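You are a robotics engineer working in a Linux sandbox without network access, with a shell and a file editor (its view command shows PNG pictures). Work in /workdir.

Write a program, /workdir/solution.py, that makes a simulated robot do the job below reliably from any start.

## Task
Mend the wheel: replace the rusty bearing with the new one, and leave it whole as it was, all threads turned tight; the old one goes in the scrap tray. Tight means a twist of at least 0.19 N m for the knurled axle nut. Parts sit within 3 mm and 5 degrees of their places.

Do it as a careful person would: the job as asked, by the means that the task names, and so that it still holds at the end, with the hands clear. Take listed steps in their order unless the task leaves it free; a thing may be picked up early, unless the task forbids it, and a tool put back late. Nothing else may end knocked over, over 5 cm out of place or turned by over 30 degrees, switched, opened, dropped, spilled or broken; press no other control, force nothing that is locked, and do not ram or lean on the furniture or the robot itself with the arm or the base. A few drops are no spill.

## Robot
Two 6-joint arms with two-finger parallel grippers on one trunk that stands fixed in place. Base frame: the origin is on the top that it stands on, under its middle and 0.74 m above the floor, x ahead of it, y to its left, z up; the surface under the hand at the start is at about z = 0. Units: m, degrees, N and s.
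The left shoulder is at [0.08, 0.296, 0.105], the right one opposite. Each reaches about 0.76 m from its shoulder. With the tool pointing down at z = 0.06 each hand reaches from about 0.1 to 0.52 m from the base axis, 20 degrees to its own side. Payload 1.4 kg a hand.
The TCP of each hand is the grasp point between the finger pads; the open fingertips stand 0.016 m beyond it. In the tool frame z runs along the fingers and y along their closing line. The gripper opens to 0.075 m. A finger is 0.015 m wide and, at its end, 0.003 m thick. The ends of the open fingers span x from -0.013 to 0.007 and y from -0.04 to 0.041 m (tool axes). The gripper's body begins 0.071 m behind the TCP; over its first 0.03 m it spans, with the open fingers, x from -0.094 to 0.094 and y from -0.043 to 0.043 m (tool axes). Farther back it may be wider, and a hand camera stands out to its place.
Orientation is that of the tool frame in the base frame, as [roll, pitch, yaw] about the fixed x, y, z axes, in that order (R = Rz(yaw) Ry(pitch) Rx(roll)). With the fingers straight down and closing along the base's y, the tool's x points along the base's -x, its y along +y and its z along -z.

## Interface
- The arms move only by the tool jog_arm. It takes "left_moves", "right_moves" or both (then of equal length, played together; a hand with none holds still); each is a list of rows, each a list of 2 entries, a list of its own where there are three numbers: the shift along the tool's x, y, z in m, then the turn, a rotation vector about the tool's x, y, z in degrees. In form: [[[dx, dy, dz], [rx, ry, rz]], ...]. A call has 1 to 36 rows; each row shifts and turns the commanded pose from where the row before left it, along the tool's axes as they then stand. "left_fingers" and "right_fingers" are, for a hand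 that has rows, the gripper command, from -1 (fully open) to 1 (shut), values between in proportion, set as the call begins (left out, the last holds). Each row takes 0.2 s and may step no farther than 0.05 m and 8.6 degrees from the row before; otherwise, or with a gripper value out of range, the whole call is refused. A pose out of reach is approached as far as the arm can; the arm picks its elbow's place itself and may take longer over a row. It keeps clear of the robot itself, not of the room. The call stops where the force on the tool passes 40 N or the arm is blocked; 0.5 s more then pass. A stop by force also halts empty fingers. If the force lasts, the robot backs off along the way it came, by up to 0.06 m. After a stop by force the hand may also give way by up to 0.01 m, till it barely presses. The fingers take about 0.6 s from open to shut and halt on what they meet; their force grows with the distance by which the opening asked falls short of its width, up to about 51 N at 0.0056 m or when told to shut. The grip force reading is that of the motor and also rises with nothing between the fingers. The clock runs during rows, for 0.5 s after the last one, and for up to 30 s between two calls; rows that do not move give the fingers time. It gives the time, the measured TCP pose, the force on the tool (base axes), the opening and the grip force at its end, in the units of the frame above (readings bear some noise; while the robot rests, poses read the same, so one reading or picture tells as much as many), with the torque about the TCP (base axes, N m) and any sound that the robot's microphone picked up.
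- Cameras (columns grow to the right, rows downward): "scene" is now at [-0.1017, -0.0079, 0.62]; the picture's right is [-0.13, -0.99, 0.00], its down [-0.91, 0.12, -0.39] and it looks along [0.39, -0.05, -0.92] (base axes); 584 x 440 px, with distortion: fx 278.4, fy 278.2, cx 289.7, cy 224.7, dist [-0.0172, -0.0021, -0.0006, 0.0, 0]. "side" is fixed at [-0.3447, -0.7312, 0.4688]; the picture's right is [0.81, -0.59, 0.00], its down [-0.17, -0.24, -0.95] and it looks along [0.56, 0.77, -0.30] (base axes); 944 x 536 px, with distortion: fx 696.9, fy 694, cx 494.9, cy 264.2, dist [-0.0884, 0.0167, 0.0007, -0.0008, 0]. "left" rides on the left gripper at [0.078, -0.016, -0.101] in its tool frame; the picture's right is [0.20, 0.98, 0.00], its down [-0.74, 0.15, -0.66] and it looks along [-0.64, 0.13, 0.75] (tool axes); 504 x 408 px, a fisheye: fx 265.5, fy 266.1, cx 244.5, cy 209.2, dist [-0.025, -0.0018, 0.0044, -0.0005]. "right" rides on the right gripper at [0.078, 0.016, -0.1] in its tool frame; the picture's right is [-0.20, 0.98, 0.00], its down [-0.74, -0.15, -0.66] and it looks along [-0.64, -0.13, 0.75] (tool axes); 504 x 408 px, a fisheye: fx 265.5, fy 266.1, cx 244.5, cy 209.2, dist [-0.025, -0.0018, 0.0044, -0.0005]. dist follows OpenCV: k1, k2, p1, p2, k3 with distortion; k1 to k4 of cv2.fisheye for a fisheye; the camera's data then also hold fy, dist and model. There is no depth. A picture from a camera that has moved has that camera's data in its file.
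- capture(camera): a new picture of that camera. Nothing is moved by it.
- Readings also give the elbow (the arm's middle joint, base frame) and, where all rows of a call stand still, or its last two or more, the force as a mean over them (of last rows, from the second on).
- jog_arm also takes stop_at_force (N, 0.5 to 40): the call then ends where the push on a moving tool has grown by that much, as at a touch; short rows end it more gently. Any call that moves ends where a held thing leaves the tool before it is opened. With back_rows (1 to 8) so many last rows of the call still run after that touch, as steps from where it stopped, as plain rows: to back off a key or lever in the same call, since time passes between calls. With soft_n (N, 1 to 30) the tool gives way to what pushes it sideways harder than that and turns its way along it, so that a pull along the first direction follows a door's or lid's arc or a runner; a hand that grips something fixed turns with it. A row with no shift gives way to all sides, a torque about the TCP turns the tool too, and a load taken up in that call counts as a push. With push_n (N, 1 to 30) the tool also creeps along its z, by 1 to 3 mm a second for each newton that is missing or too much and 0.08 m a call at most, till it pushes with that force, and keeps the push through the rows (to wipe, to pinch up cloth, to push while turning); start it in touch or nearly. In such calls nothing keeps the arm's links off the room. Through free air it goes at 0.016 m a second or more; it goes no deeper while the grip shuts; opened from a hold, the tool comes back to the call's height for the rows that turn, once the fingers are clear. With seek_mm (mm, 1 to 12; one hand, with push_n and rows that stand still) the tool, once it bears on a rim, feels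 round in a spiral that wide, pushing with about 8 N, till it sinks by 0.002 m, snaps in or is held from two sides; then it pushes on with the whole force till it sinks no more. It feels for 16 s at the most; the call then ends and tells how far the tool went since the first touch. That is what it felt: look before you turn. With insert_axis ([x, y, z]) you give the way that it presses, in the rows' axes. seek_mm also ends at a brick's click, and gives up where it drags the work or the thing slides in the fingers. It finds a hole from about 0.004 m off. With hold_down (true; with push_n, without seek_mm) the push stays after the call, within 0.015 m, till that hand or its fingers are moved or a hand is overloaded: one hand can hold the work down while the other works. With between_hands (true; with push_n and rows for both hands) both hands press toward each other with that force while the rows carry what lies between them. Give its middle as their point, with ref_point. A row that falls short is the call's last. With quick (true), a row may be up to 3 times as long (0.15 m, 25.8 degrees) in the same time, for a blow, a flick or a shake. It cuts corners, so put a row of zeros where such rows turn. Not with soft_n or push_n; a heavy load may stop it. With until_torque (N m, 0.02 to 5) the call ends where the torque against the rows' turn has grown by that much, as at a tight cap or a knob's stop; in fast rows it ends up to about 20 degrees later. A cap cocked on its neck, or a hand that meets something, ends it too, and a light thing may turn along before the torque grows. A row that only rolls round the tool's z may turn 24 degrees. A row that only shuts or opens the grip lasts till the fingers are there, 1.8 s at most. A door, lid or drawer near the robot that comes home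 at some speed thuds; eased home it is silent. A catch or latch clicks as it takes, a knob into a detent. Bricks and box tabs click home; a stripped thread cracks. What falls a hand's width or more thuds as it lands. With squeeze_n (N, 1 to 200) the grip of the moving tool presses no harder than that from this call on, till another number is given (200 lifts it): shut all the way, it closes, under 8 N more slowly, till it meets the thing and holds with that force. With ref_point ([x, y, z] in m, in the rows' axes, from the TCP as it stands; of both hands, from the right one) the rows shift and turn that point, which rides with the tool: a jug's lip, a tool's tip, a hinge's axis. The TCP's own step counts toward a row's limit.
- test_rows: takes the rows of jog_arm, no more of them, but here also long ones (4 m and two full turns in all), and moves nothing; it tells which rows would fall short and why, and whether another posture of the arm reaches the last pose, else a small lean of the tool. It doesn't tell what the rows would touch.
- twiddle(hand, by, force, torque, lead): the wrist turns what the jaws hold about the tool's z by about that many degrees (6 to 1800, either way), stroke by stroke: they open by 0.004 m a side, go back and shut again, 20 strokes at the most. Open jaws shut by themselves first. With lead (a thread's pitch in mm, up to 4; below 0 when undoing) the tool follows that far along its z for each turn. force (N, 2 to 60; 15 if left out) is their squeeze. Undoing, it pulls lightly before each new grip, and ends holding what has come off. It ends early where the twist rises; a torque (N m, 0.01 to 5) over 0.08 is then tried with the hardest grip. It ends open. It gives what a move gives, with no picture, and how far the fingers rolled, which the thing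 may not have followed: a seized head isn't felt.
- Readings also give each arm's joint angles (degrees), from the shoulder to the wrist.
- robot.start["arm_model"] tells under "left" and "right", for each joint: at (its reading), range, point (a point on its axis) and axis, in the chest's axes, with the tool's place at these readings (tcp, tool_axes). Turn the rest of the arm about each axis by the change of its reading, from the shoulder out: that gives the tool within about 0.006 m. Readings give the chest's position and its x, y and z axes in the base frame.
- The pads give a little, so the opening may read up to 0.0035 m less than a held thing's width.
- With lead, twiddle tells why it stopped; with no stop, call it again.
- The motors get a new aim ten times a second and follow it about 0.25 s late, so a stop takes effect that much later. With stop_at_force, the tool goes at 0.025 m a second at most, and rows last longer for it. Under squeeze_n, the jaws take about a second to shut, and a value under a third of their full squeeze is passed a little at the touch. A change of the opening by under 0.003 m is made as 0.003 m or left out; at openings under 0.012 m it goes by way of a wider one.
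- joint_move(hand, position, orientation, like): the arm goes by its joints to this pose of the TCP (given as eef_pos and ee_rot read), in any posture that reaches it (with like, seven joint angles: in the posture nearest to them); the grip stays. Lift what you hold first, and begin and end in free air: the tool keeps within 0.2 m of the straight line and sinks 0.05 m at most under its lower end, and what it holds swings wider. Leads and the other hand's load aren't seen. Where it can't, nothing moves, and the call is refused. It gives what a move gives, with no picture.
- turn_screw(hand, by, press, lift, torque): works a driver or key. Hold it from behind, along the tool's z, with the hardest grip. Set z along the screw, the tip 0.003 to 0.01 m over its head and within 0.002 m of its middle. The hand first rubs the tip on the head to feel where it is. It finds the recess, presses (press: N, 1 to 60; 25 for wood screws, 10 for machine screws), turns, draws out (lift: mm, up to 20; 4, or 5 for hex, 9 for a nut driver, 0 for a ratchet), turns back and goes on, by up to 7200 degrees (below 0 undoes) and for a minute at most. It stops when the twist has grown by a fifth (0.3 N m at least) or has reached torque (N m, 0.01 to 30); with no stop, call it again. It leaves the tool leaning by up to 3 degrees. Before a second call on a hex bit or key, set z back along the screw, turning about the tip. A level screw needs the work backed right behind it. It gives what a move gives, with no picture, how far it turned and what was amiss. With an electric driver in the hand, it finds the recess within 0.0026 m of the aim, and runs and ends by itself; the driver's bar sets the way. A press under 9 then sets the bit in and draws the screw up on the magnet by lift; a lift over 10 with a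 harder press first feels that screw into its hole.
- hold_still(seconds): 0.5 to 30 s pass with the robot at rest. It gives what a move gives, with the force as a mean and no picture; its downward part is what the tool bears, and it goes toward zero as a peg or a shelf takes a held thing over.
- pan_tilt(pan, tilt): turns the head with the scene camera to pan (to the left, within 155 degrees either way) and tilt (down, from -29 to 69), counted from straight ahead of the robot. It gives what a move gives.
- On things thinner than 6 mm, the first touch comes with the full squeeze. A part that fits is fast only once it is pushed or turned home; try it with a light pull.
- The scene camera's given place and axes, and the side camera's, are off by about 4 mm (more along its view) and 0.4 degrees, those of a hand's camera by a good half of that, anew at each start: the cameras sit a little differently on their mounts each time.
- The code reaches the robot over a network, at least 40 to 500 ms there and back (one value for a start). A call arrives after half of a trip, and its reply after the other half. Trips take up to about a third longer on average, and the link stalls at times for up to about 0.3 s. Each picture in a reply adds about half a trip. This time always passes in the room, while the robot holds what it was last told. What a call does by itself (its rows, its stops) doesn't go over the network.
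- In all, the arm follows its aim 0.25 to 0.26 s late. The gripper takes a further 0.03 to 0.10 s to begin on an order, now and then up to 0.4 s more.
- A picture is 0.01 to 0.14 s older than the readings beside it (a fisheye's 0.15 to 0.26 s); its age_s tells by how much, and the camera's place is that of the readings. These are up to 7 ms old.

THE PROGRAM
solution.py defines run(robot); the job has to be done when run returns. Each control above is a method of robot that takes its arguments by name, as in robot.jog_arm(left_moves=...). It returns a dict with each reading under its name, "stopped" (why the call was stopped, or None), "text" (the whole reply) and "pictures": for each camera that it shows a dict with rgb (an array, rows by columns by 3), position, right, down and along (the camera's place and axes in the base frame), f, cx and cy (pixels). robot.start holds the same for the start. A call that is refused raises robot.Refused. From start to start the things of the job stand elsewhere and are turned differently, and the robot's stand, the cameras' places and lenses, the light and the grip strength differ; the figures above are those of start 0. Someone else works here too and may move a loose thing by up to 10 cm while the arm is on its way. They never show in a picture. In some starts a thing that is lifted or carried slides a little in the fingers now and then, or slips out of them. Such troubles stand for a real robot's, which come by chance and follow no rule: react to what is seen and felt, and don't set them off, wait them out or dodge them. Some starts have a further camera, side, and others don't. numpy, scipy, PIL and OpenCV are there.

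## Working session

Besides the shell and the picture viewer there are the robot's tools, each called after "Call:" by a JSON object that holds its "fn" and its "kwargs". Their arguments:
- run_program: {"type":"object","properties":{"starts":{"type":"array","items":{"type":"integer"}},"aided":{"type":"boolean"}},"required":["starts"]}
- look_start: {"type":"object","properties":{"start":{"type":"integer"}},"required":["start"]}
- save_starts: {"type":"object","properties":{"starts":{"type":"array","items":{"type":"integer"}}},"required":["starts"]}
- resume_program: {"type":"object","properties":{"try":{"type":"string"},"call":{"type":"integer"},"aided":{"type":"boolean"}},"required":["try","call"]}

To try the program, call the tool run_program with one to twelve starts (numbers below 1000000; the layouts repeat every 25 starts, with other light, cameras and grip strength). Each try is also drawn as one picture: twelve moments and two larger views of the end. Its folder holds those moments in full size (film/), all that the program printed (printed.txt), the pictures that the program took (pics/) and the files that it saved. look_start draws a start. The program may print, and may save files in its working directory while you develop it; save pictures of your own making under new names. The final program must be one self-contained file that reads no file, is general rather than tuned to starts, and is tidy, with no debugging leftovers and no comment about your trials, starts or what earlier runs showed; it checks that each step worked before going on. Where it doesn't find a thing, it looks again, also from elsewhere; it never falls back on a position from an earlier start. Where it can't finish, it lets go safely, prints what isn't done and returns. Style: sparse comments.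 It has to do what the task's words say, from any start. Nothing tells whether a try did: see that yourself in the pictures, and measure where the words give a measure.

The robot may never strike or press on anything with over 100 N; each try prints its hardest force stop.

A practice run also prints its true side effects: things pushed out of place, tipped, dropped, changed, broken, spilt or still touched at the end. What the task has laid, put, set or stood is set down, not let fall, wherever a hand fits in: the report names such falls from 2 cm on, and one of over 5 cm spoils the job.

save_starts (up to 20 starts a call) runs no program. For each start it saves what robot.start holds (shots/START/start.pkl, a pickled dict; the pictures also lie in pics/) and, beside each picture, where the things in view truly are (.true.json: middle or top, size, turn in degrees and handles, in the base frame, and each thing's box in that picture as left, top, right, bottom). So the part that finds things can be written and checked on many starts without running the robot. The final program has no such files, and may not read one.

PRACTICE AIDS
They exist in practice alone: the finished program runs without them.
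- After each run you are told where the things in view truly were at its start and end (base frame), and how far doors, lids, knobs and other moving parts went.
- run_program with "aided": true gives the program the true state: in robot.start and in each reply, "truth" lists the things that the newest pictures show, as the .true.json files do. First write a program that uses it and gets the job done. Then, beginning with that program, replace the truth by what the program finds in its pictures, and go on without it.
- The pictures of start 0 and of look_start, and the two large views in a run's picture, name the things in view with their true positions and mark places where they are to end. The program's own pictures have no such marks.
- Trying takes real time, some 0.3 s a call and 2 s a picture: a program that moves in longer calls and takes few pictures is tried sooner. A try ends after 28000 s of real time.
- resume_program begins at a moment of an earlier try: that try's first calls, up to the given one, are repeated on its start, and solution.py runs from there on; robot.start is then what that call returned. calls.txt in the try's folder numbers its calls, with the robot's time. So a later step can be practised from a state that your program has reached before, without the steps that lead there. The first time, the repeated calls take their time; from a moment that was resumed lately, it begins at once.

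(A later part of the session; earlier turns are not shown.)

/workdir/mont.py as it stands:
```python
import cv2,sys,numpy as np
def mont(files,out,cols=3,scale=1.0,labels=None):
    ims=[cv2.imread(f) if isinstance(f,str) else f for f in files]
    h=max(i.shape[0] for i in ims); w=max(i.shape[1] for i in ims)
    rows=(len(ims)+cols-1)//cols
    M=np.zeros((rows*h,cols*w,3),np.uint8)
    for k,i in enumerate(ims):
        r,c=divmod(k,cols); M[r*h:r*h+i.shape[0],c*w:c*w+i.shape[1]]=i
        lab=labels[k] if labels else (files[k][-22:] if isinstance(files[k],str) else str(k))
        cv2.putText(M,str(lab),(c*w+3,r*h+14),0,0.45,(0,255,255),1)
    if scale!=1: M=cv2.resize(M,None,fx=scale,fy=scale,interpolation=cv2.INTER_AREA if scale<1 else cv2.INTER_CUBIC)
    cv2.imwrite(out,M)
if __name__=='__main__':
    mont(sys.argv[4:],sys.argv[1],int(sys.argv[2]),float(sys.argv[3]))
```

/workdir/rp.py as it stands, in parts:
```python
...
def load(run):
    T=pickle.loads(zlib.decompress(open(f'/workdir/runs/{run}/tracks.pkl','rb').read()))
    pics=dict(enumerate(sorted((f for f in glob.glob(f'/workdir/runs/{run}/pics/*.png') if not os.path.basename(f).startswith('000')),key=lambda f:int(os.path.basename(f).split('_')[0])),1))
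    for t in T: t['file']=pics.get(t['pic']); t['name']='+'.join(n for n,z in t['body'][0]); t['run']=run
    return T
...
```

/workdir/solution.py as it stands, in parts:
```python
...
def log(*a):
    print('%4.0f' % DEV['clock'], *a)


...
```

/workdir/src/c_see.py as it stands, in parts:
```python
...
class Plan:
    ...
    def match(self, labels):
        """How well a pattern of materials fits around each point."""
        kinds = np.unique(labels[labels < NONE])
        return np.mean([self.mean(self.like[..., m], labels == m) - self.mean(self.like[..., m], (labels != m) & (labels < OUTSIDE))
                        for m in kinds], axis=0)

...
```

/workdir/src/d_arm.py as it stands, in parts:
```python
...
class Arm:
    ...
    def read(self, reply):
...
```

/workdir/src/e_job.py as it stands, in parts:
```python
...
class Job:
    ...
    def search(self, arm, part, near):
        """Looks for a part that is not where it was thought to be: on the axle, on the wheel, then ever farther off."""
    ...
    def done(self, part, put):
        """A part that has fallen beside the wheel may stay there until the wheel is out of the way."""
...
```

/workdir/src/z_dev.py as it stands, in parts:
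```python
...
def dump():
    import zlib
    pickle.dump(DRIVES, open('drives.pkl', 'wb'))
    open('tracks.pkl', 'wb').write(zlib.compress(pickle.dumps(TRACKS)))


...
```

```bash
cd /workdir; for s in 229 234 236; do echo "== $s"; sed -n '/=== step 11/,$p' runs/074_start$s/log.txt | grep -v "  try\| route \|settle\|  lie " | cut -c1-135 | head -56; done
```

```text
== 229
 539 === step 11 scrapping the rusty bearing call 276 real 740
 546   fit axle q=0.59 [0.2 0.7 1.6] [-0.3 -0. ] pic 82
 546   on axle rusty bearing q=0.97 [ 0.1  0.  34.9] seat 34.0 lean 0.0
 551   fit axle q=0.72 [-0.9  0.9 -1.7] [0.2 0.1] pic 84
 555   grip rusty bearing gap 40.3 53.0 TRUE [165  50  34] t0 y-90
 561   fit hold q=0.83 [-0.2 -0.2  1.3] [ 0.8 -0.3] pic 86
 566   !! heard: thud gap 75.0
 568 DROP rusty bearing from [194.6 -35.6 171.6] to [(array([364., -56.,  21.]), 90)] axle 0.05 pic 87
rusty bearing: test drop
 576   sweep [194.6 -35.6   0. ] True
 576   promise 0.65
 576   examine [365.2 -59.4  22. ] TRUE [364 -56  13] t90 y-5
 583    look -25 ['0.70', '0.70'] pic 90
 590    look 25 ['0.57', '0.57'] pic 91
 590   found [365.6 -62.8  12. ] [0.1 1.  0. ]
 596   approach [365.6 -62.8  12. ] [-1.   0.4 -0.1  2.3  1.9  1.9]
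 596   chose tilt 15 yaw -30 aside 0 room 7 passing 37 grade 7
 600   fit rusty bearing fallen 0 q=0.66 [-1.2  2.9  0.6] [ 0.1 -0. ] pic 92
 604   fit rusty bearing fallen 0 q=0.75 [ 0.3  0.4 -1. ] [ 0.3 -0.1] pic 93
 611   grip rusty bearing gap 15.6 53.1 TRUE [368 -54  12] t90 y12
 616   fit hold q=0.18 [ 1.9  3.1 -3.2] [ 0.6 -0.7] pic 95
 619   tray 0.69 [ 254. -228.    0.] 90
 628   set down [ 245.6 -228.6   26.9] depth 0.009 TRUE [ 261 -222   17] t89 y176
 634   tray 0.73 [ 254. -228.    0.] 90
 634   fit rusty bearing q=0.17 [ 32.9 -12.1  -0. ] [-0.1  0.6] pic 99
 634   fit rusty bearing q=0.13 [-47.6 148.1  -1. ] [0.1 0. ] pic 99
 638   sweep [ 254. -228.    0.] True
 638   promise 0.83
 638   examine [ 297.4 -218.4    3.7] TRUE [ 285 -219   16] t90 y-174
 644    look -25 [] pic 102
 650    look 25 [] pic 103
 655   sweep [ 265.5 -221.3    0. ] True
 661   sweep [ 265.5 -378.9    0. ] True
 668   sweep [ 160.  -104.1    0. ] True
 675   sweep [ 508.2 -128.1    0. ] True
 681   sweep [ 160.  -496.1    0. ] True
 681   sweep [  3.2 -87.6   0. ] False
 690   sweep [164.  52.   0.] True
 690   sweep [ 508.2 -472.1    0. ] False
 698   sweep [278.  127.6   0. ] True
 707   sweep [   3.2 -512.6    0. ] True
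 707   sweep [ 278.  -727.8    0. ] False
 707   sweep [-64.1 163.5   0. ] False
 707   sweep [ -64.1 -763.7    0. ] False
rusty bearing: the right hand camera does not find the rusty bearing
 721   sweep [365.6 -62.8   0. ] True
 721   promise 0.58
 721   examine [ 264.8 -268.3    5. ] TRUE [ 285 -219   16] t90 y-174
 734    look -25 ['0.52', '0.52'] pic 114
 748    look 25 [] pic 115
 756   sweep [ 278.  -127.8    0. ] True
 763   sweep [164.  52.   0.] True
 770   sweep [508.2 127.9   0. ] True
 775   sweep [160.  103.9   0. ] True
 780   sweep [265.5 221.1   0. ] True
 786   sweep [ 3.2 87.4  0. ] True
== 234
 436 === step 11 scrapping the rusty bearing call 250 real 639
 442   fit axle q=0.62 [-0.1  0.4  1.8] [0.4 0.7] pic 76
 442   on axle rusty bearing q=0.92 [-0.2  0.2 35.4] seat 34.0 lean 0.3
 446   fit axle q=0.70 [-0.1 -1.9 -0.8] [ 0.1 -0.4] pic 78
 450   grip rusty bearing gap 40.3 54.9 TRUE [165  50  34] t0 y-90
 455   fit hold q=0.73 [-0.9 -0.2  1.1] [-0.1 -0.5] pic 80
 461   !! heard: thud gap 75.1
 462 DROP rusty bearing from [ 220.9 -149.6  185.3] to [(array([325.,  -8.,   8.]), 0)] axle 0.05 pic 81
rusty bearing: test drop
 468   sweep [ 220.9 -149.6    0. ] True
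 471   sweep [ 160.  -103.8    0. ] True
 471   promise 0.51
 471   examine [335.4  -9.4  15.8] TRUE [325  -8   0] t0 y2
 478    look -25 ['0.58', '0.57'] pic 85
 485    look 25 ['0.45'] pic 86
 492    look 70 [] pic 87
 502    look -70 ['0.45', '0.45'] pic 88
 511   sweep [ 265.5 -221.     0. ] True
 511   promise 0.62
 511   examine [151.8 -38.6  24.4] TRUE [325  -8   0] t0 y2
 518    look -25 [] pic 91
 526    look 25 [] pic 92
 533   sweep [162.  50.   0.] True
 533   sweep [  3.2 -87.3   0. ] False
 541   sweep [ 265.5 -378.6    0. ] True
 550   sweep [278.  127.9   0. ] True
 557   sweep [ 508.2 -127.8    0. ] True
 557   promise 0.64
 557   examine [340.1 -83.1  32. ] TRUE [325  -8   0] t0 y2
 565    look -25 ['0.51', '0.48'] pic 98
 572    look 25 ['0.47', '0.47'] pic 99
 582   sweep [ 160.  -495.8    0. ] True
 588   sweep [   3.2 -512.3    0. ] True
 588   sweep [-64.1 163.8   0. ] False
 597   sweep [ 508.2 -471.8    0. ] True
 597   sweep [ 278.  -727.5    0. ] False
 597   sweep [ -64.1 -763.4    0. ] False
 597   promise 0.49
 597   examine [-43.  130.    1.3] TRUE [325  -8   0] t0 y2
 606    look 25 ['0.50', '0.46'] pic 104
 613    look 70 [] pic 105
 613   promise 0.39
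 613   examine [ -66.5 -668.9    2.7] TRUE [325  -8   0] t0 y2
rusty bearing: the right hand camera does not find the rusty bearing
 620   !! right hand out of reach, approached as far as the arm can: row 7 (row 7: the arm would meet the other arm; short by 0.004 m a
the right arm fell short
 639   sweep [ 220.9 -149.6    0. ] True
 639   promise 0.58
 639   examine [317.2  -8.5   3.7] TRUE [325  -8   0] t0 y2
 643    look -25 ['0.65', '0.64'] pic 109
 648    look 25 ['0.63', '0.62'] pic 110
 648   fit rusty bearing q=0.71 [ 1.3  1.1 -5.7] [1.4 0.4] pic 111
 648   found [320.9  -8.3   0. ] None
 654   approach [320.9  -8.3   0. ] [-1.1  0.1  0.2  2.3 -0.4 -0.1]
 654   chose tilt 15 yaw 60 aside 0 room 9 passing 40 grade 9
 660   fit rusty bearing q=0.67 [ 2.8 -1.9  0.6] [0.7 1. ] pic 112
== 236
 490 === step 11 scrapping the rusty bearing call 276 real 651
 497   fit axle q=0.66 [-2.7  1.7  2.9] [1.3 0.6] pic 83
 497   on axle rusty bearing q=1.00 [-0.3  0.1 35.7] seat 34.0 lean 0.0
 501   fit axle q=0.75 [-1.7  1.9 -0.4] [-0.4 -0.3] pic 85
 506   grip rusty bearing gap 40.3 52.6 TRUE [165  50  34] t0 y-90
 511   fit hold q=0.85 [ 0.5 -0.6  1.4] [ 1.  -0.4] pic 87
 518   !! heard: thud gap 75.0
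 520 DROP rusty bearing from [ 253.3 -192.3  163. ] to [(array([ 419., -115.,   10.]), 5)] axle 0.05 pic 88
rusty bearing: test drop
 528   sweep [ 253.3 -192.3    0. ] True
 528   promise 0.77
 528   examine [ 424.2 -114.8    3.3] TRUE [ 419 -115    2] t5 y-38
 534    look -25 ['0.66', '0.50'] pic 91
 542    look 25 ['0.74', '0.72'] pic 92
 542   fit rusty bearing q=0.85 [-3.5  5.4 -3.4] [-0.6 -2.6] pic 93
 542   found [ 424.2 -118.7    0. ] None
 552   approach [ 424.2 -118.7    0. ] [ 0.8 -1.1 -0.   0.3  1.8 -3.4]
rusty bearing: the right hand cannot get to the rusty bearing
 565   sweep [ 424.2 -118.7    0. ] True
 570   sweep [ 277.9 -127.8    0. ] True
 575   sweep [508.1 127.9   0. ] True
 582   sweep [162.  46.   0.] True
 585   sweep [159.9 103.9   0. ] True
 590   sweep [265.4 221.1   0. ] True
 596   sweep [ 3.1 87.4  0. ] True
 599   sweep [ -64.2 -163.7    0. ] True
 609   sweep [265.4 378.7   0. ] True
 614   sweep [508.1 471.9   0. ] True
 620   sweep [159.9 495.9   0. ] True
 627   sweep [  3.1 512.4   0. ] True
 634   sweep [277.9 727.6   0. ] True
 642   sweep [-64.2 763.5   0. ] True
 642   promise 0.47
 642   examine [247.5 711.3  14.9] TRUE [ 419 -115    2] t5 y-38
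 646    look -25 ['0.55', '0.52'] pic 109
 653    look 25 [] pic 110
 653   promise 0.46
 653   examine [283.5 687.9  14.5] TRUE [ 419 -115    2] t5 y-38
 662    look -25 [] pic 112
 668    look 25 [] pic 113
 668   promise 0.43
 668   examine [ -25.6 -227.2    9. ] TRUE [ 419 -115    2] t5 y-38
 680    look -25 [] pic 115
 680   promise 0.43
 680   examine [ 585.8 -319.1   18.4] TRUE [ 419 -115    2] t5 y-38
 680   promise 0.41
 680   examine [ -67.  -380.6   14.5] TRUE [ 419 -115    2] t5 y-38
 688    look -25 [] pic 118
rusty bearing: the left hand camera does not find the rusty bearing
 704   sweep [ 424.2 -118.7    0. ] True
 704   promise 0.67
 704   examine [ 425.3 -121.3   11.6] TRUE [ 419 -115    2] t5 y-38
 711    look -25 ['0.65', '0.65'] pic 121
 719    look 25 ['0.76', '0.75'] pic 122
 719   fit rusty bearing q=0.84 [-2.2  9.8 -1.7] [-1.1 -1.9] pic 123
 719   found [ 425.3 -120.     0. ] None
```

```bash
cd /workdir; for s in 226 237 241; do echo "== $s"; sed -n '/=== step 11/,/=== step 12/p' runs/074_start$s/log.txt | grep -v "  try\| route \|settle\|  lie " | cut -c1-135 | tail -n +6 | head -36; done; grep -h "DROP new" runs/074_start*/log.txt | cut -c1-170
```

```text
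== 226
 530   !! stopped in row 19 (right hand): the held thing left the tool; the commanded pose is now the measured one gap 0.0
rusty bearing: the rusty bearing slipped out
 538   on axle rusty bearing q=0.94 [ 1.3 -1.4 35.7] seat 34.0 lean 0.0
 540   fit axle q=0.64 [ 2.9 -2.   3. ] [-0.2  0.9] pic 81
 540   on axle rusty bearing q=0.97 [ 0.1 -0.1 35.7] seat 34.0 lean 0.5
 545   fit axle q=0.74 [-1.2 -0.2 -0.7] [0.2 0.1] pic 83
 550   grip rusty bearing gap 40.8 57.2 TRUE [165  50  34] t0 y-97
 556   fit hold q=0.67 [ 0.9 -0.2 -0.8] [-0.4 -0.3] pic 85
 562   !! heard: thud gap 74.8
 564 DROP rusty bearing from [ 209.1 -108.6  180.5] to [(array([263., -71.,   8.]), 0)] axle 0.05 pic 86
rusty bearing: test drop
 571   sweep [ 209.1 -108.6    0. ] True
 571   promise 0.72
 571   examine [264.7 -72.7   6.8] TRUE [263 -71   0] t0 y-40
 576    look -25 ['0.58', '0.47'] pic 89
 585    look 25 ['0.51', '0.47'] pic 90
 585   fit rusty bearing q=0.58 [-0.4 -0.9  2.1] [0.8 0.3] pic 91
 585   found [259.8 -75.7   0. ] None
 593   approach [259.8 -75.7   0. ] [-1.9 -0.   1.   3.1  0.8 -0.3]
 593   chose tilt -15 yaw 60 aside 0 room 27 passing 32 grade 13
 601   fit rusty bearing q=0.59 [-3.7  1.1 -0.4] [-1.3  1. ] pic 92
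 604   fit rusty bearing q=0.62 [-2.  -0.3  0.2] [-0.9  0.5] pic 93
 609   grip rusty bearing gap 41.0 56.2 TRUE [265 -70   0] t0 y-40
 613   fit hold q=0.65 [-0.2 -0.2  0.8] [1.2 1.4] pic 95
 621   tray 0.66 [ 246. -228.    0.] 90
 630   set down [ 248.3 -227.5    3. ] depth 0.009 TRUE [ 263 -221    6] t7 y-146
 636   tray 0.73 [ 246. -228.    0.] 90
 636   fit rusty bearing q=0.83 [ 2.5 -0.9 -4.9] [-3.   0.3] pic 99
 636 === step 12 fitting the new bearing call 324 real 836
== 237
 449   fit hold q=0.79 [-0.2 -0.4  0.4] [0.8 0.6] pic 82
 457   !! heard: thud gap 75.0
 458 DROP rusty bearing from [ 253.9 -157.4  138. ] to [(array([ 264., -150.,   12.]), 180)] axle 0.1 pic 83
rusty bearing: test drop
 465   sweep [ 253.9 -157.4    0. ] True
 465   promise 0.83
 465   examine [ 282.5 -145.3   -7.9] TRUE [ 264 -150    4] t180 y-104
 469    look -25 ['0.63', '0.62'] pic 86
 474    look 25 ['0.59', '0.57'] pic 87
 474   fit rusty bearing q=0.62 [-3.3 -3.8 -0.4] [0.6 1. ] pic 88
 474   found [ 272.3 -145.2    4. ] None
 474 === step 12 fitting the new bearing call 291 real 666
== 241
 501   fit hold q=0.85 [-1.2 -0.2  0.4] [ 0.9 -0.5] pic 84
 506 DROP rusty bearing from [171.   27.9 156.7] to [(array([156., -16.,  16.]), 8)] axle 0.04 pic 85
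rusty bearing: test drop
 514   on axle rusty bearing q=0.18 [-6.6 -2.8 33.6] seat 34.0 lean 0.1
 514   on axle rusty bearing q=0.13 [-6.  -4.1 41.9] seat 34.0 lean 0.1
 514   on axle rusty bearing q=0.07 [  2.   -2.9 112.2] seat 34.0 lean 0.2
 514   on axle rusty bearing q=0.09 [ -0.3  -2.7 128.6] seat 34.0 lean 0.1
 520   sweep [171.   27.9   0. ] True
 520   promise 0.74
 520   examine [163.8 -21.1  12.1] TRUE [156 -16   8] t8 y131
 525    look -25 ['0.58', '0.51'] pic 89
 532    look 25 ['0.53', '0.50'] pic 90
 532   found [161.  -20.7   6.4] [-0.  -0.1  1. ]
 538   approach [161.  -20.7   6.4] [-2.7  0.2  0.4  4.2  2.   1.3]
 538   chose tilt 25 yaw 40 aside 0 room 3 passing 17 grade 7
 545   fit rusty bearing fallen 0 q=0.43 [-2.4 -0.4  2.6] [-0.1 -1. ] pic 91
 548   fit rusty bearing fallen 0 q=0.37 [-1.2  0.5  0.2] [ 0.2 -1.2] pic 92
 558   grip rusty bearing gap 41.7 52.0 TRUE [174  -8   8] t0 y129
 562   fit hold q=0.35 [ 0.2  0.8 -1.1] [-2.8 -0.3] pic 94
 565   tray 0.55 [ 202. -132.    0.] 84
 568   tray 0.58 [ 198. -128.    0.] 84
 574   set down [ 198.5 -129.8   18. ] depth 0.004 TRUE [ 203 -113   13] t32 y100
 579   tray 0.64 [ 198. -128.    0.] 84
 579   fit rusty bearing q=0.65 [ 3.4 10.9 -2.8] [-0.5  0.1] pic 99
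 579 === step 12 fitting the new bearing call 330 real 767
 669 DROP new bearing from [150.1 -44.7 175.5] to [(array([167., -45.,   8.]), 180), (array([307., 562.,   8.]), 0)] axle 0.05 pic 104
 591 DROP new bearing from [176.6 -47.6 178. ] to [(array([175., -45.,   8.]), 0), (array([224., 426.,   8.]), 0)] axle 0.05 pic 100
 580 DROP new bearing from [144.3  17.  167.4] to [(array([138.,  18.,  16.]), 180), (array([309., 555.,   8.]), 0)] axle 0.05 pic 104
 500 DROP new bearing from [260.7 -53.3  90.6] to [(array([259., -47.,   8.]), 0), (array([304., 568.,   8.]), 0)] axle 0.1 pic 93
 617 DROP new bearing from [ 145.3 -168.7  197.2] to [(array([  72., -113.,    8.]), 180), (array([275., 571.,   8.]), 0)] axle 0.04 pic 104
```

```bash
cd /workdir; python3 - <<'E'
import glob,re
for f in sorted(glob.glob('runs/0*/log.txt')):
    L=open(f).read().splitlines(); g=None; step=None; last=''
    for i,l in enumerate(L):
        m=re.match(r'\s*(\d+) === step (\d+)',l)
        if m: step=m.group(2)
        m=re.match(r'\s*(\d+)   grip (.*?) gap',l)
        if m: g=(int(m.group(1)),m.group(2)); n=0
        if 'left the tool' in l and g:
            t=int(l.split()[0]); row=re.search(r'row (\d+)',l).group(1)
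            prev=[x for x in L[max(0,i-6):i] if 'gap change' not in x][-1]
            nxt=[x for x in L[i:i+60] if 'found' in x or ('on axle' in x)][:1]
            print(f[5:-8],'step',step,g[1],'dt',t-g[0],'row',row,'|',prev[5:28].strip(),'|',nxt[0][5:70].strip() if nxt else '')
E
```

```text
027_start13 step 8 new bearing dt 3 row 9 | grip new bearing gap | 
027_start44 step 8 new bearing dt 3 row 10 | grip new bearing gap | 
027_start44 step 8 new bearing dt 1 row 3 | grip new bearing gap | 
027_start44 step 8 new bearing dt 2 row 3 | grip new bearing gap | 
031_start17 step 4 outer bearing dt 2 row 7 | grip outer bearing ga | on axle outer bearing q=0.62 [-0.2  0.5 92.5] seat 92.0 lean 0.
031_start29 step 2 nut dt 18 row 6 | route left [352.2 436.6 | 
031_start44 step 7 rusty bearing dt 3 row 14 | grip rusty bearing ga | on axle rusty bearing q=0.94 [ 3.2 -1.6 36.4] seat 34.0 lean 0.
031_start47 step 3 collar dt 3 row 7 | grip collar gap 30.7 | on axle collar q=0.76 [  0.5  -0.5 107.8] seat 108.0 lean 0.3
032_start13 step 2 nut dt 17 row 7 | route left [281.7 380.5 | 
032_start7 step 1 cap dt 6 row 13 | route left [273.1 399.5 | on axle cap q=0.07 [  2.1  -2.9 137.8] seat 135.0 lean 0.2
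033_start13 step 5 wheel dt 3 row 7 | grip wheel gap 52.4 5 | on axle wheel q=0.88 [ 0.2 -0.4 42.2] seat 43.0 lean 0.5
033_start2 step 11 rusty bearing dt 3 row 9 | grip rusty bearing ga | on axle rusty bearing q=0.93 [ 1.6 -0.  35.7] seat 34.0 lean 0.
043_start43 step 0 new bearing dt 6 row 1 | route right [ 278.4 -29 | 
046_start17 step 0 new bearing dt 6 row 7 | route right [164.4 -54. | 
051_start18 step 0 new bearing dt 13 row 33 | route right [165.2   0. | 
052_start12 step 4 outer bearing dt 4 row 9 | grip outer bearing ga | on axle outer bearing q=0.63 [-0.4  0.2 93.1] seat 92.0 lean 0.
052_start12 step 5 wheel dt 2 row 8 | grip wheel gap 53.9 5 | on axle wheel q=0.96 [ 0.5  0.3 42.8] seat 43.0 lean 0.1
053_start108 step 11 rusty bearing dt 3 row 11 | grip rusty bearing ga | on axle rusty bearing q=0.97 [ 1.5 -1.1 36.2] seat 34.0 lean 0.
053_start109 step 12 new bearing dt 7 row 7 | route right [164.6  55. | on axle new bearing q=0.59 [ 1.1 -0.1 33.1] seat 34.0 lean 2.2
053_start111 step 11 rusty bearing dt 3 row 9 | grip rusty bearing ga | on axle rusty bearing q=0.96 [ 1.2 -1.7 35.4] seat 34.0 lean 0.
054_start135 step 15 outer bearing dt 3 row 8 | grip outer bearing ga | on axle outer bearing q=0.63 [-0.4  0.9 92. ] seat 92.0 lean 0.
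062_start156 step 4 outer bearing dt 8 row 12 | route left [218.6 433.3 | found [351.3 213.4   0. ] None
073_start210 step 12 new bearing dt 3 row 9 | grip new bearing gap | found [  40.9 -113.2    0. ] None
073_start217 step 17 nut dt 3 row 6 | grip nut gap 38.2 58. | found [319.8 443.6   0. ] None
073_start220 step 16 collar dt 6 row 5 | route left [159.3  51.1 | found [346.2 423.    0. ] None
073_start223 step 16 collar dt 4 row 10 | grip collar gap 30.2 | found [237.2 448.7   0. ] None
074_start226 step 11 rusty bearing dt 6 row 19 | grip rusty bearing ga | on axle rusty bearing q=0.94 [ 1.3 -1.4 35.7] seat 34.0 lean 0.
```

```bash
cd /workdir; cat t_pics.py; python3 t_pics.py 4 0.6 074_start234:83,84,85,86 074_start229:99,102,103,104 074_start236:91,92,121,122
```

```text
import sys,glob,os,cv2,numpy as np
from mont import mont
def pic(run,n):
    fs=sorted((f for f in glob.glob(f'/workdir/runs/{run}/pics/*.png') if not os.path.basename(f).startswith('000')),key=lambda f:int(os.path.basename(f).split('_')[0]))
    return fs[n-1]
if __name__=='__main__':
    ims=[];labs=[]
    for a in sys.argv[3:]:
        run,ns=a.split(':')
        for n in ns.split(','): ims.append(cv2.resize(cv2.imread(pic(run,int(n))),(504,408))); labs.append(run[-3:]+' '+n)
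    mont(ims,'m.png',int(sys.argv[1]),float(sys.argv[2]),labs)
```

View /workdir/m.png

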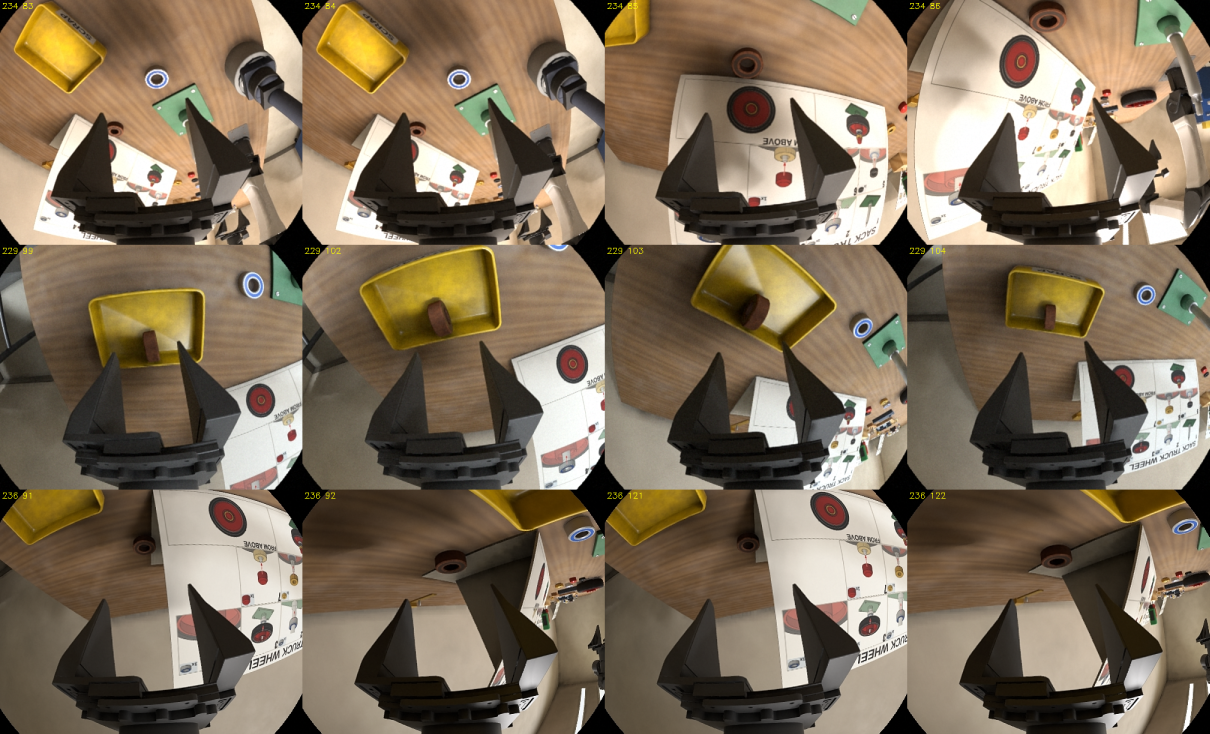

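```bash
cd /workdir; sed -n '/=== step 11/,$p' runs/074_start234/log.txt | grep -v "  try\| route \|settle\|  lie \|sweep" | cut -c1-135 | sed -n 42,85p; echo; sed -n '/=== step 12/,$p' runs/074_start231/log.txt | grep -v "  try\| route \|settle\|  lie \|sweep\|feed" | cut -c1-135; echo;  grep -B6 -A3 "stopped in" runs/074_start236/log.txt | cut -c1-200
```

```text
 663   fit rusty bearing q=0.71 [-1.8  4.1 -0.3] [0.3 0.9] pic 113
 667   grip rusty bearing gap 40.9 54.2 TRUE [325  -9   0] t0 y2
 670   fit hold q=0.77 [-0.4  1.2  0.7] [ 1.1 -0.6] pic 115
 676   fit hold q=0.58 [-1.2 -0.4  2.3] [2.3 0.8] pic 116
 680   set down [ 181.  -126.7    1.7] depth 0.004 TRUE [ 182 -123    1] t3 y-82
 685   fit rusty bearing q=0.79 [-2.   1.8  3. ] [0.2 0.6] pic 118
 696   approach [ 179.  -123.4    0. ] [-2.   1.2 -0.5  4.6  2.5  1.3]
 696   chose tilt -5 yaw 40 aside 0 room 17 passing 40 grade 11
 703   fit rusty bearing q=0.28 [ -9.3   9.7 -12.5] [-0.   0.2] pic 119
 703   fit rusty bearing q=0.26 [-57.2  81.9  -0.5] [-0.   0.2] pic 119
 703   fit rusty bearing q=0.21 [150.   90.4  -2.5] [ 0.1 -0.1] pic 119
 710   promise 0.62
 710   examine [-39.1 129.6   1.8] TRUE [ 182 -123    0] t0 y-82
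 718    look 25 ['0.49', '0.43'] pic 123
 726    look 70 [] pic 124
 736   promise 0.52
 736   examine [152.3 -36.9  23. ] TRUE [ 182 -123    0] t0 y-82
 743    look -25 ['0.53', '0.50'] pic 127
 751    look 25 [] pic 128
 782   promise 0.63
 782   examine [ 338.1 -100.6   34.8] TRUE [ 182 -123    0] t0 y-82
 789    look -25 ['0.43', '0.42'] pic 134
 797    look 25 ['0.43'] pic 135
 813   promise 0.72
 813   examine [ 105.4 -423.3   18.1] TRUE [ 182 -123    0] t0 y-82
 822    look 110 [] pic 139
rusty bearing: the right hand camera does not find the rusty bearing
 845   promise 0.69
 845   examine [ 181.3 -127.7    7.7] TRUE [ 182 -123    0] t0 y-82
 850    look -25 ['0.61', '0.59'] pic 143
 854    look 25 ['0.64', '0.63'] pic 144
 854   fit rusty bearing q=0.73 [ 0.8  0.3 -0.1] [0.6 0.2] pic 145
 854   found [ 180.8 -122.9    0. ] None
 860   approach [ 180.8 -122.9    0. ] [-1.1  0.3  0.3  2.5  0.6 -0.1]
 860   chose tilt 13 yaw 20 aside 0 room 18 passing 43 grade 13
 868   fit rusty bearing q=0.84 [-0.9 -0.1  1.2] [0.7 0.3] pic 146
 870   fit rusty bearing q=0.75 [-1.6  1.2  0.4] [-0.1 -0.2] pic 147
 874   grip rusty bearing gap 40.9 55.3 TRUE [ 183 -122    0] t0 y-82
 878   fit hold q=0.59 [-1.7  0.7  1.4] [ 2.6 -0.4] pic 149
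 881   fit hold q=0.56 [-1.3 -0.3  2.6] [1.7 0.8] pic 150
 888   set down [ 180.2 -127.2   -2.5] depth 0.009 TRUE [ 182 -124    1] t3 y-102
 893   fit rusty bearing q=0.82 [-0.1  2.3 -1.3] [-0.4  0. ] pic 152
 904   approach [ 180.  -124.9    0. ] [-2.   1.2 -0.5  4.6  2.5  1.3]
 904   chose tilt -5 yaw 50 aside 0 room 16 passing 43 grade 11

 541 === step 12 fitting the new bearing call 307 real 747
 548   approach [244. -42.   0.] [ 2.1 -1.1 -0.9 -2.3 -0.8 -0.4]
 548   chose tilt -15 yaw -110 aside 0 room 24 passing 52 grade 13
 556   fit new bearing q=0.93 [ 0.6 22.6  8.1] [-0.2 -0.2] pic 95
 562   approach [246.4 -19.1   0. ] [ 2.1  0.8 -1.4 -2.6 -0.5 -0.8]
 562   chose tilt -19 yaw -120 aside 0 room 25 passing 52 grade 13
 569   fit new bearing q=0.92 [0.7 1.  1.5] [ 0.4 -0.2] pic 96
 572   fit new bearing q=0.90 [-0.2 -1.4  0.3] [-0.1 -0.5] pic 97
 577   grip new bearing gap 41.1 50.3 TRUE [244 -36   0] t0 y-126
 580   fit hold q=0.84 [-1.8  0.1 -1.1] [-1.2 -0.8] pic 99
 590   !! heard: thud gap 75.1
 591 DROP new bearing from [176.6 -47.6 178. ] to [(array([175., -45.,   8.]), 0), (array([224., 426.,   8.]), 0)] axle 0.05 pic 100
new bearing: test drop
 598   promise 0.87
 598   examine [176.9 -31.1  14.1] TRUE [175 -45   0] t0 y-59
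 604    look -25 ['0.71', '0.64'] pic 103
 612    look 25 ['0.88', '0.88'] pic 104
 612   found [176.2 -30.    3.9] [ 0. -0.  1.]
 621   approach [176.2 -30.    3.9] [ 2.1  1.  -1.4 -2.5 -0.4 -1. ]
 621   chose tilt -25 yaw -80 aside 0 room 23 passing 19 grade 13
 626   fit new bearing fallen 0 q=0.92 [-1.6 -2.8 -3.2] [0.6 0.3] pic 105
 629   fit new bearing fallen 0 q=0.87 [ 1.9 -1.8 -0.4] [-0.4 -0.1] pic 106
 637   grip new bearing gap 40.1 50.0 TRUE [176 -41   0] t0 y-61
 640   fit hold q=0.85 [ 0.3 -0.7  1.2] [ 0.6 -0.7] pic 108
new bearing: there is no room to set the new bearing down
 652   fit hold q=0.79 [-0.1  0.5 -0.7] [ 0.1 -0.4] pic 109
 688   on axle new bearing q=0.85 [ 0.9 -0.  34.3] seat 34.0 lean 1.5
 692 === step 13 making room call 391 real 909
The wheel is mended.

 398   fit axle q=0.72 [-0.1  0.2 -0.1] [-0.1  0.1] pic 64
 398   fit base q=1.00 [ 0.  -0.1 -0. ] [-0.2  0. ] pic 65
 398   on axle outer bearing q=0.58 [ 0.1  0.  91.8] seat 92.0 lean 0.3
 402   fit axle q=0.69 [1.5 0.2 0.1] [-0.2  0. ] pic 66
 405   settle [-0.1 -0.2 -0.6] [-0.1  0.1  0. ]
 405   settle [-0.1 -0.2 -0.6] [-0.1  0.1  0. ]
 406   !! stopped in row 1 (left hand): the force on the tool passed its limit at 40 N (the readings are from after the stop); the commanded pose is now the measured one gap 40.9
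outer bearing: stopped in row 1 (left hand): the force on the tool passed its limit at 40 N (the readings are from after the stop); the commanded pose is now the measured one
 410 route left [160.3  50.2 181.1] vias 0 room 20
 412   fit axle q=0.70 [-0.1  0.9 -0.3] [-0.2  0.3] pic 67
 412   fit base q=1.00 [ 0.3 -0.3  0.1] [ 0.2 -0.1] pic 68
```

```bash
cd /workdir; cat trk.py; cat t_case.py | head -50
```

```text
RED, DARK, STEEL, BLUE, GOLD, GREEN, RUST, NONE = range(8)


class Shape:
    """A turned part: its outline as (radius, height, material) in mm, height from its foot."""

    def __init__(self, *outline):
        pts = np.array(outline, float)
        self.a, self.b = pts[:-1, :2] / 1000, pts[1:, :2] / 1000
        self.mat = pts[:-1, 2].astype(int)
        self.radius, self.height = self.a.max(0)

    def cast(self, o, d):
        (r0, z0), (r1, z1) = self.a.T, self.b.T
        flat = np.abs(z1 - z0) < 1e-9
        k = (r1 - r0) / np.where(flat, 1, z1 - z0)
        dz = np.where(np.abs(d[:, 2:]) < 1e-9, 1e-9, d[:, 2:])
        dd, od, oo = (d[:, :2] ** 2).sum(1, keepdims=True), d[:, :2] @ o[:2, None], o[:2] @ o[:2]
        m = r0 + k * (o[2] - z0)
        A, B, C = dd - (k * dz) ** 2, od - m * k * dz, oo - m * m
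        with np.errstate(invalid='ignore', divide='ignore'):
            root = np.sqrt(B * B - A * C)
            best = np.full(A.shape, np.inf)
            for t in ((-B - root) / A, (-B + root) / A):
                z = o[2] + t * dz
                best = np.where(~flat & (t > 0) & ((z - z0) * (z - z1) <= 0), np.minimum(best, t), best)
            t = (z0 - o[2]) / dz
            r = np.sqrt(oo + 2 * t * od + t * t * dd)
            best = np.where(flat & (t > 0) & ((r - r0) * (r - r1) <= 0), t, best)
        return best.min(1), self.mat[best.argmin(1)]

    def contour(self, eye, spacing):
        """Points and tangents of all circles and of the flanks' outlines as seen from eye."""
        P, T = [], []
        for (r0, z0), (r1, z1) in zip(self.a, self.b):
            if r0 > 0:
                a = np.linspace(0, 2 * np.pi, int(np.clip(2 * np.pi * r0 / spacing, 16, 120)), endpoint=False)
                P.append(np.c_[r0 * np.cos(a), r0 * np.sin(a), np.full(len(a), z0)])
                T.append(np.c_[-np.sin(a), np.cos(a), 0 * a])
            if abs(z1 - z0) > 0.002:
                c = (r0 + (r1 - r0) / (z1 - z0) * (eye[2] - z0)) / np.hypot(eye[0], eye[1])
                for side in (-1, 1) if abs(c) < 1 else ():
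                    a = np.arctan2(eye[1], eye[0]) + side * np.arccos(c)
                    p0, p1 = (np.array([r * np.cos(a), r * np.sin(a), z]) for r, z in ((r0, z0), (r1, z1)))
                    n = int(abs(z1 - z0) / spacing) + 1
                    P.append(p0 + (p1 - p0) * ((np.arange(n) + 0.5) / n)[:, None])
                    T.append(np.tile(unit(p1 - p0), (n, 1)))
        return np.vstack(P), np.vstack(T)


class Body:
    """Parts stacked on one axis: (shape, height of its foot) each."""

    def __init__(self, parts, o, axis=UP):
        self.parts, self.o, self.axis = parts, np.array(o, float), np.array(axis, float)

    def at(self, z):
        return self.o + z * self.axis

    def cast(self, eye, d):
        F = frame(self.axis)
        hits = [s.cast((eye - self.at(z)) @ F, d @ F) for s, z in self.parts]
        t, m = np.array([h[0] for h in hits]), np.array([h[1] for h in hits])
        return t.min(0), m[t.argmin(0), np.arange(len(d))]

    def contour(self, eye, spacing):
        F = frame(self.axis)
        out = [(s.contour((eye - self.at(z)) @ F, spacing), z) for s, z in self.parts]
        return (np.vstack([P @ F.T + self.at(z) for (P, _), z in out]), np.vstack([T @ F.T for (_, T), _ in out]))


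def ramp(x, lo, hi):
    return np.clip((x - lo) / (hi - lo), 0, 1)


def materials(rgb):
    r, g, b = np.moveaxis(rgb + 6, -1, 0)
    u, v, top = np.log(r / g), np.log(b / g), rgb.max(-1)
    grey = ramp(np.abs(u - 0.05), 0.3, 0.15) * ramp(np.abs(v + 0.05), 0.35, 0.2)
    maps = [
        ramp(u + np.minimum(v, 0), 0.12, 0.45),
        ramp(top, 120, 60) * ramp(u, 0.5, 0.2) * ramp(v - u, 0.6, 0.3),
        ramp(top, 60, 120) * grey,
        ramp(v - u, 0.1, 0.5),
        ramp(v, -0.5, -0.8) * ramp(u + v, 0.1, -0.2),
        ramp(u, -0.05, -0.3) * ramp(v, 0.1, -0.1),
        ramp(u, 0.3, 0.5) * ramp(v, -0.2, -0.4),
        0 * u]
    return np.stack(maps, -1)


def scene_cast(view, bodies, uv):
    d = view.rays(uv)
    t, m = np.full(len(d), np.inf), np.full(len(d), NONE)
    for b in bodies:
        tb, mb = b.cast(view.o, d)
        m, t = np.where(tb < t, mb, m), np.minimum(t, tb)
    return t, m


def edges(view, body, others=(), spacing=3.0):
    """Visible borders between materials: their points, normals in the picture and the materials on both sides."""
    scale = np.linalg.norm(body.at(body.parts[-1][1]) - view.o) / view.f[0]
    P, T = body.contour(view.o, spacing * scale)
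    uv = view.project(P)
    n = unit(view.project(P + 1e-4 * T) - uv + 1e-12)[:, ::-1] * [1, -1]
    keep = view.usable(uv)
    P, uv, n = P[keep], uv[keep], n[keep]
    bodies = [body, *others]
    (ta, a), (tb, b) = (scene_cast(view, bodies, uv + s * n) for s in (-0.15, 0.15))
    dist = np.linalg.norm(P - view.o, axis=1)
    keep = (a != b) & (np.minimum(ta, tb) > dist - 0.004)
    P, uv, n, a, b = (x[keep] for x in (P, uv, n, a, b))
    keep = (scene_cast(view, bodies, uv - 2 * n)[1] == a) & (scene_cast(view, bodies, uv + 2 * n)[1] == b)
    return [x[keep] for x in (P, n, a, b)]


def find_edges(view, uv, n, a, b, reach):
    """Offset along each normal to the best step from material a to b, and how clear it is."""
    t = np.arange(-reach - 3, reach + 3.25, 0.5)
    col = view.sample(view.rgb, uv[:, None] + t[:, None] * n[:, None])
    like, row = materials(col), np.arange(len(uv))
    side = like[row, :, a] - like[row, :, b]
    k = np.arange(6, len(t) - 6)
    step = sum(side[:, k - s] - side[:, k + s] for s in (2, 3, 4)) / 3
    step = step / np.where((a == NONE) | (b == NONE), 1, 1.5)[:, None]
    root = np.sqrt(col + 4)
    grad = np.linalg.norm(root[:, 2:] - root[:, :-2], axis=2)
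    score = np.maximum(step, 0) * np.sqrt(grad[:, k - 1]) * (1 - 0.5 * (t[k] / reach) ** 2)
    best = score.argmax(1)
    i = k[best]
    near = i[:, None] + np.arange(-4, 5)
    prof = col[row[:, None], near]
    jump = prof[:, -1] - prof[:, 0]
    slope = np.maximum((np.diff(prof, axis=1) * jump[:, None]).sum(2), 0) ** 2 + 1e-9
    offset = t[i] + slope @ (np.arange(-3.5, 4) * 0.5) / slope.sum(1)
    return offset, ramp(step[row, best], 0.1, 0.5) * ramp(np.linalg.norm(jump, axis=1), 8, 25)


def track(view, body, others=(), reaches=(24, 12, 6, 3, 2), pivot=0.0, loose=0.02, lean=6.0):
    """Fits the body's place and axis to the picture; returns the share of its edges that were found."""
    o0, axis0 = body.at(pivot), body.axis
    F = frame(axis0)[:, :2]
    for reach in reaches:
        P, n, a, b = edges(view, body, others)
        if len(P) < 12:
            return 0.0
        uv = view.project(P)
        offset, clear = find_edges(view, uv, n, a, b, reach)
        arm = P - body.at(pivot)
        moves = [np.tile(e, (len(P), 1)) for e in np.eye(3)] + [np.cross(w, arm) for w in F.T]
        J = np.column_stack([((view.project(P + 1e-5 * m) - uv) * n).sum(1) / 1e-5 for m in moves])
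        prior = 1 / np.r_[np.broadcast_to(loose, 3), [np.radians(lean)] * 2] ** 2
        drift = np.r_[body.at(pivot) - o0, np.cross(axis0, body.axis) @ F]
        x = np.zeros(5)
        for scale in np.geomspace(reach, max(0.4, reach / 8), 8):
            w = clear / (1 + ((offset - J @ x) / scale) ** 2) ** 2 / max(1, scale) ** 2
            x = np.linalg.solve(J.T @ (J * w[:, None]) + np.diag(prior), J.T @ (w * offset) - prior * drift)
        centre = body.at(pivot) + x[:3]
        body.axis = unit(rotv(F @ x[3:]) @ body.axis)
        body.o = centre - pivot * body.axis
    info = J.T @ (J * w[:, None]) * 100 / max(len(P), 100) + np.diag(prior)
    T = np.eye(5)
    T[3:, 3:] = np.cross(F.T, body.axis).T[:2]
    body.cov = T @ np.linalg.inv(info) @ T.T
    view.last = (P, uv, n, a, b, offset, clear, offset - J @ x)
    return float(np.mean(clear * (np.abs(offset - J @ x) < 1.0)))


def search(view, body, others=(), span=75, pivot=0.0, depths=(0.92, 1.0, 1.08)):
    """Slides the body across the picture to where its borders match best; returns that match."""
    like = view.likeness()
    h, w = like.shape[:2]
    grid = np.arange(-span, span + 1, 2.0)
    shifts = np.stack(np.meshgrid(grid, grid), -1).reshape(-1, 2)
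    centre, best = body.at(pivot), (-1, None)
    for depth in depths:
        c = view.o + (centre - view.o) * depth
        P, n, a, b = edges(view, Body(body.parts, c - pivot * body.axis, body.axis), others, spacing=5.0)
        if len(P) < 8:
            continue
        uv, score = view.project(P), 0
        for s in (-1, 1):
            ij = np.rint(uv + s * 2.2 * n + shifts[:, None]).astype(int)
            x, y = np.clip(ij[..., 0], 0, w - 1), np.clip(ij[..., 1], 0, h - 1)
            score = score + s * (like[y, x, b] - like[y, x, a])
        score = np.clip(score, -0.3, 1).mean(1)
        if score.max() > best[0]:
            best = score.max(), view.o + view.rays(view.project(c) + shifts[score.argmax()]) * np.linalg.norm(c - view.o)
    if best[1] is not None:
        body.o = best[1] - pivot * body.axis
    return float(best[0])
from off import *
def table(job,arm,part,opening,height=None):
    foot,axis=job.place[part],job.fallen[part]
    yaws=[y for y in range(-130,131,10) if not 0.35<abs(axis@toward(arm.heading(foot)+y+90))<0.95]
    print(arm.name,opening,'   '+''.join('%5d'%y for y in yaws)); print(' '*13+''.join('%5.2f'%abs(axis@toward(arm.heading(foot)+y+90)) for y in yaws))
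    for tilt in np.linspace(-45,55,11):
        hold=pinch(part,tilt); line='%12d '%tilt
        for yaw in yaws:
            P=job.postures(arm,hold,foot,opening,HOVER,[part,STAND],[yaw])
            line+='%5.0f'%(P[0][1]*1000) if P else '    -'
        print(line)
job=mkjob(14); job.tilt['left']=13
job.stack=[RUSTY,WHEEL,OUTER]
for p in job.stack: job.place[p]=job.axle+p.seat*UP
b=COLLAR.body(np.array([.193,.0746,.0873])-0.005*leaning(54,47),leaning(54,47)); job.place[COLLAR]=COLLAR.place_of(b); job.fallen[COLLAR]=b.axis
for arm in (job.left,job.right):
    for o in (0.057,0.044): table(job,arm,COLLAR,o)
job=mkjob(12); job.tilt['left']=13; print(job.leaflet,job.place)
job.place[RUSTY]=np.array([.332,-.037,.0083]); job.fallen[RUSTY]=leaning(90,60)
for arm in (job.right,job.left):
    for o in (0.067,): table(job,arm,RUSTY,o)
def show(job,arm,part):
    for worth,hold,R,opening,room in job.grips(arm,part)[:6]:
        print(arm.name,worth,'tilt %.0f yaw %.0f opening %.0f room %.0f'%(tilt_of(hold),(np.degrees(np.arctan2(-R[0, 1], R[1, 1])) - arm.heading(job.place[part]) + 180) % 360 - 180,opening*1000,room*1000))
show(job,job.right,RUSTY); show(job,job.left,RUSTY)
job=mkjob(14); job.tilt['left']=13
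job.stack=[RUSTY,WHEEL,OUTER]
for p in job.stack: job.place[p]=job.axle+p.seat*UP
job.place[COLLAR]=COLLAR.place_of(b); job.fallen[COLLAR]=b.axis
show(job,job.left,COLLAR); show(job,job.right,COLLAR)
for m,a in (((.193,.0746,.0873),(54,47)),((.180,-.0173,.0851),(50,-77)),((.173,-.0156,.0892),(49,-80))):
    print(job.assembly().distance(circle(np.array(m),leaning(*a),0.0158)).min())
```

```bash
cd /workdir; cat rp.py | head -40
```

```text
exec(open('/workdir/dv.py').read())
import zlib,os
SH={p.name:p.shape for p in (RUSTY,SPARE,WHEEL,OUTER,COLLAR,NUT,CAP)}; SH.update(axle=AXLE,stand=STAND)
def unpack(b): return Body([(SH[n],z) for n,z in b[0]],b[1],b[2])
def load(run):
    T=pickle.loads(zlib.decompress(open(f'/workdir/runs/{run}/tracks.pkl','rb').read()))
    pics=dict(enumerate(sorted((f for f in glob.glob(f'/workdir/runs/{run}/pics/*.png') if not os.path.basename(f).startswith('000')),key=lambda f:int(os.path.basename(f).split('_')[0])),1))
    for t in T: t['file']=pics.get(t['pic']); t['name']='+'.join(n for n,z in t['body'][0]); t['run']=run
    return T
def view_of(t):
    pic=loadpic(t['file']); v=View(pic,t['gain']); v.eye,v.R=t['eye'],t['R']; v.hidden=np.unpackbits(t['hidden']).reshape(v.hidden.shape); return pic,v
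def redo(t):
    pic,v=view_of(t); b=unpack(t['body']); q=track(v,b,[unpack(o) for o in t['others']],*t['args']); return pic,v,b,q
if __name__=='__main__':
    ims=[];labs=[]
    for run in sys.argv[2:]:
        for t in load(run):
            if t['name']==sys.argv[1] and t['file']:
                pic,v,b,q=redo(t)
                if hasattr(v,'last'): ims.append(overlay(pic,v,300)); labs.append('%s %d q%.2f'%(run[-2:],t['pic'],q))
    mont(ims[:20],'m.png',5,1,labs)
```

```bash
cd /workdir; cat > t_rust.py <<'E'
from rp import *
import sys
# pictures with the rusty bearing's true place
out=[]
for run in sorted(glob.glob('runs/074_start*')):
    run=run[5:]; done=set()
    for t in load(run):
        if not t['file'] or t['pic'] in done or not t['file'].endswith(('right.png','left.png')): continue
        done.add(t['pic'])
        R=[x for x in t['truth'] if x['name'].startswith('rusty') and 'box' in str(x.keys())]
        if R: out.append((t,R[0]))
print(len(out),out[0][1])
pickle.dump(out,open('/tmp/rust.pkl','wb'))
E
python3 t_rust.py
```

```text
Traceback (most recent call last):
  File "/workdir/t_rust.py", line 12, in <module>
    print(len(out),out[0][1])
                   ~~~^^^
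IndexError: list index out of range
```

```bash
cd /workdir; python3 - <<'E'
from rp import *
T=load('074_start234')
for t in T:
    if t['pic'] in (119,): print(t['pic'],t['file'],t['name'],t['gain'],[x for x in t['truth'] if x['name'].startswith('rusty')]); break
E
```

```text
119 /workdir/runs/074_start234/pics/430_right.png rusty bearing [0.9 1.  1.2] [{'name': 'rusty bearing', 'centre': [0.182, -0.123, 0.008], 'size': [0.042, 0.042, 0.016], 'yaw': -82.0, 'tilt': 0, 'foot_top_z': [0.0, 0.016]}]
```

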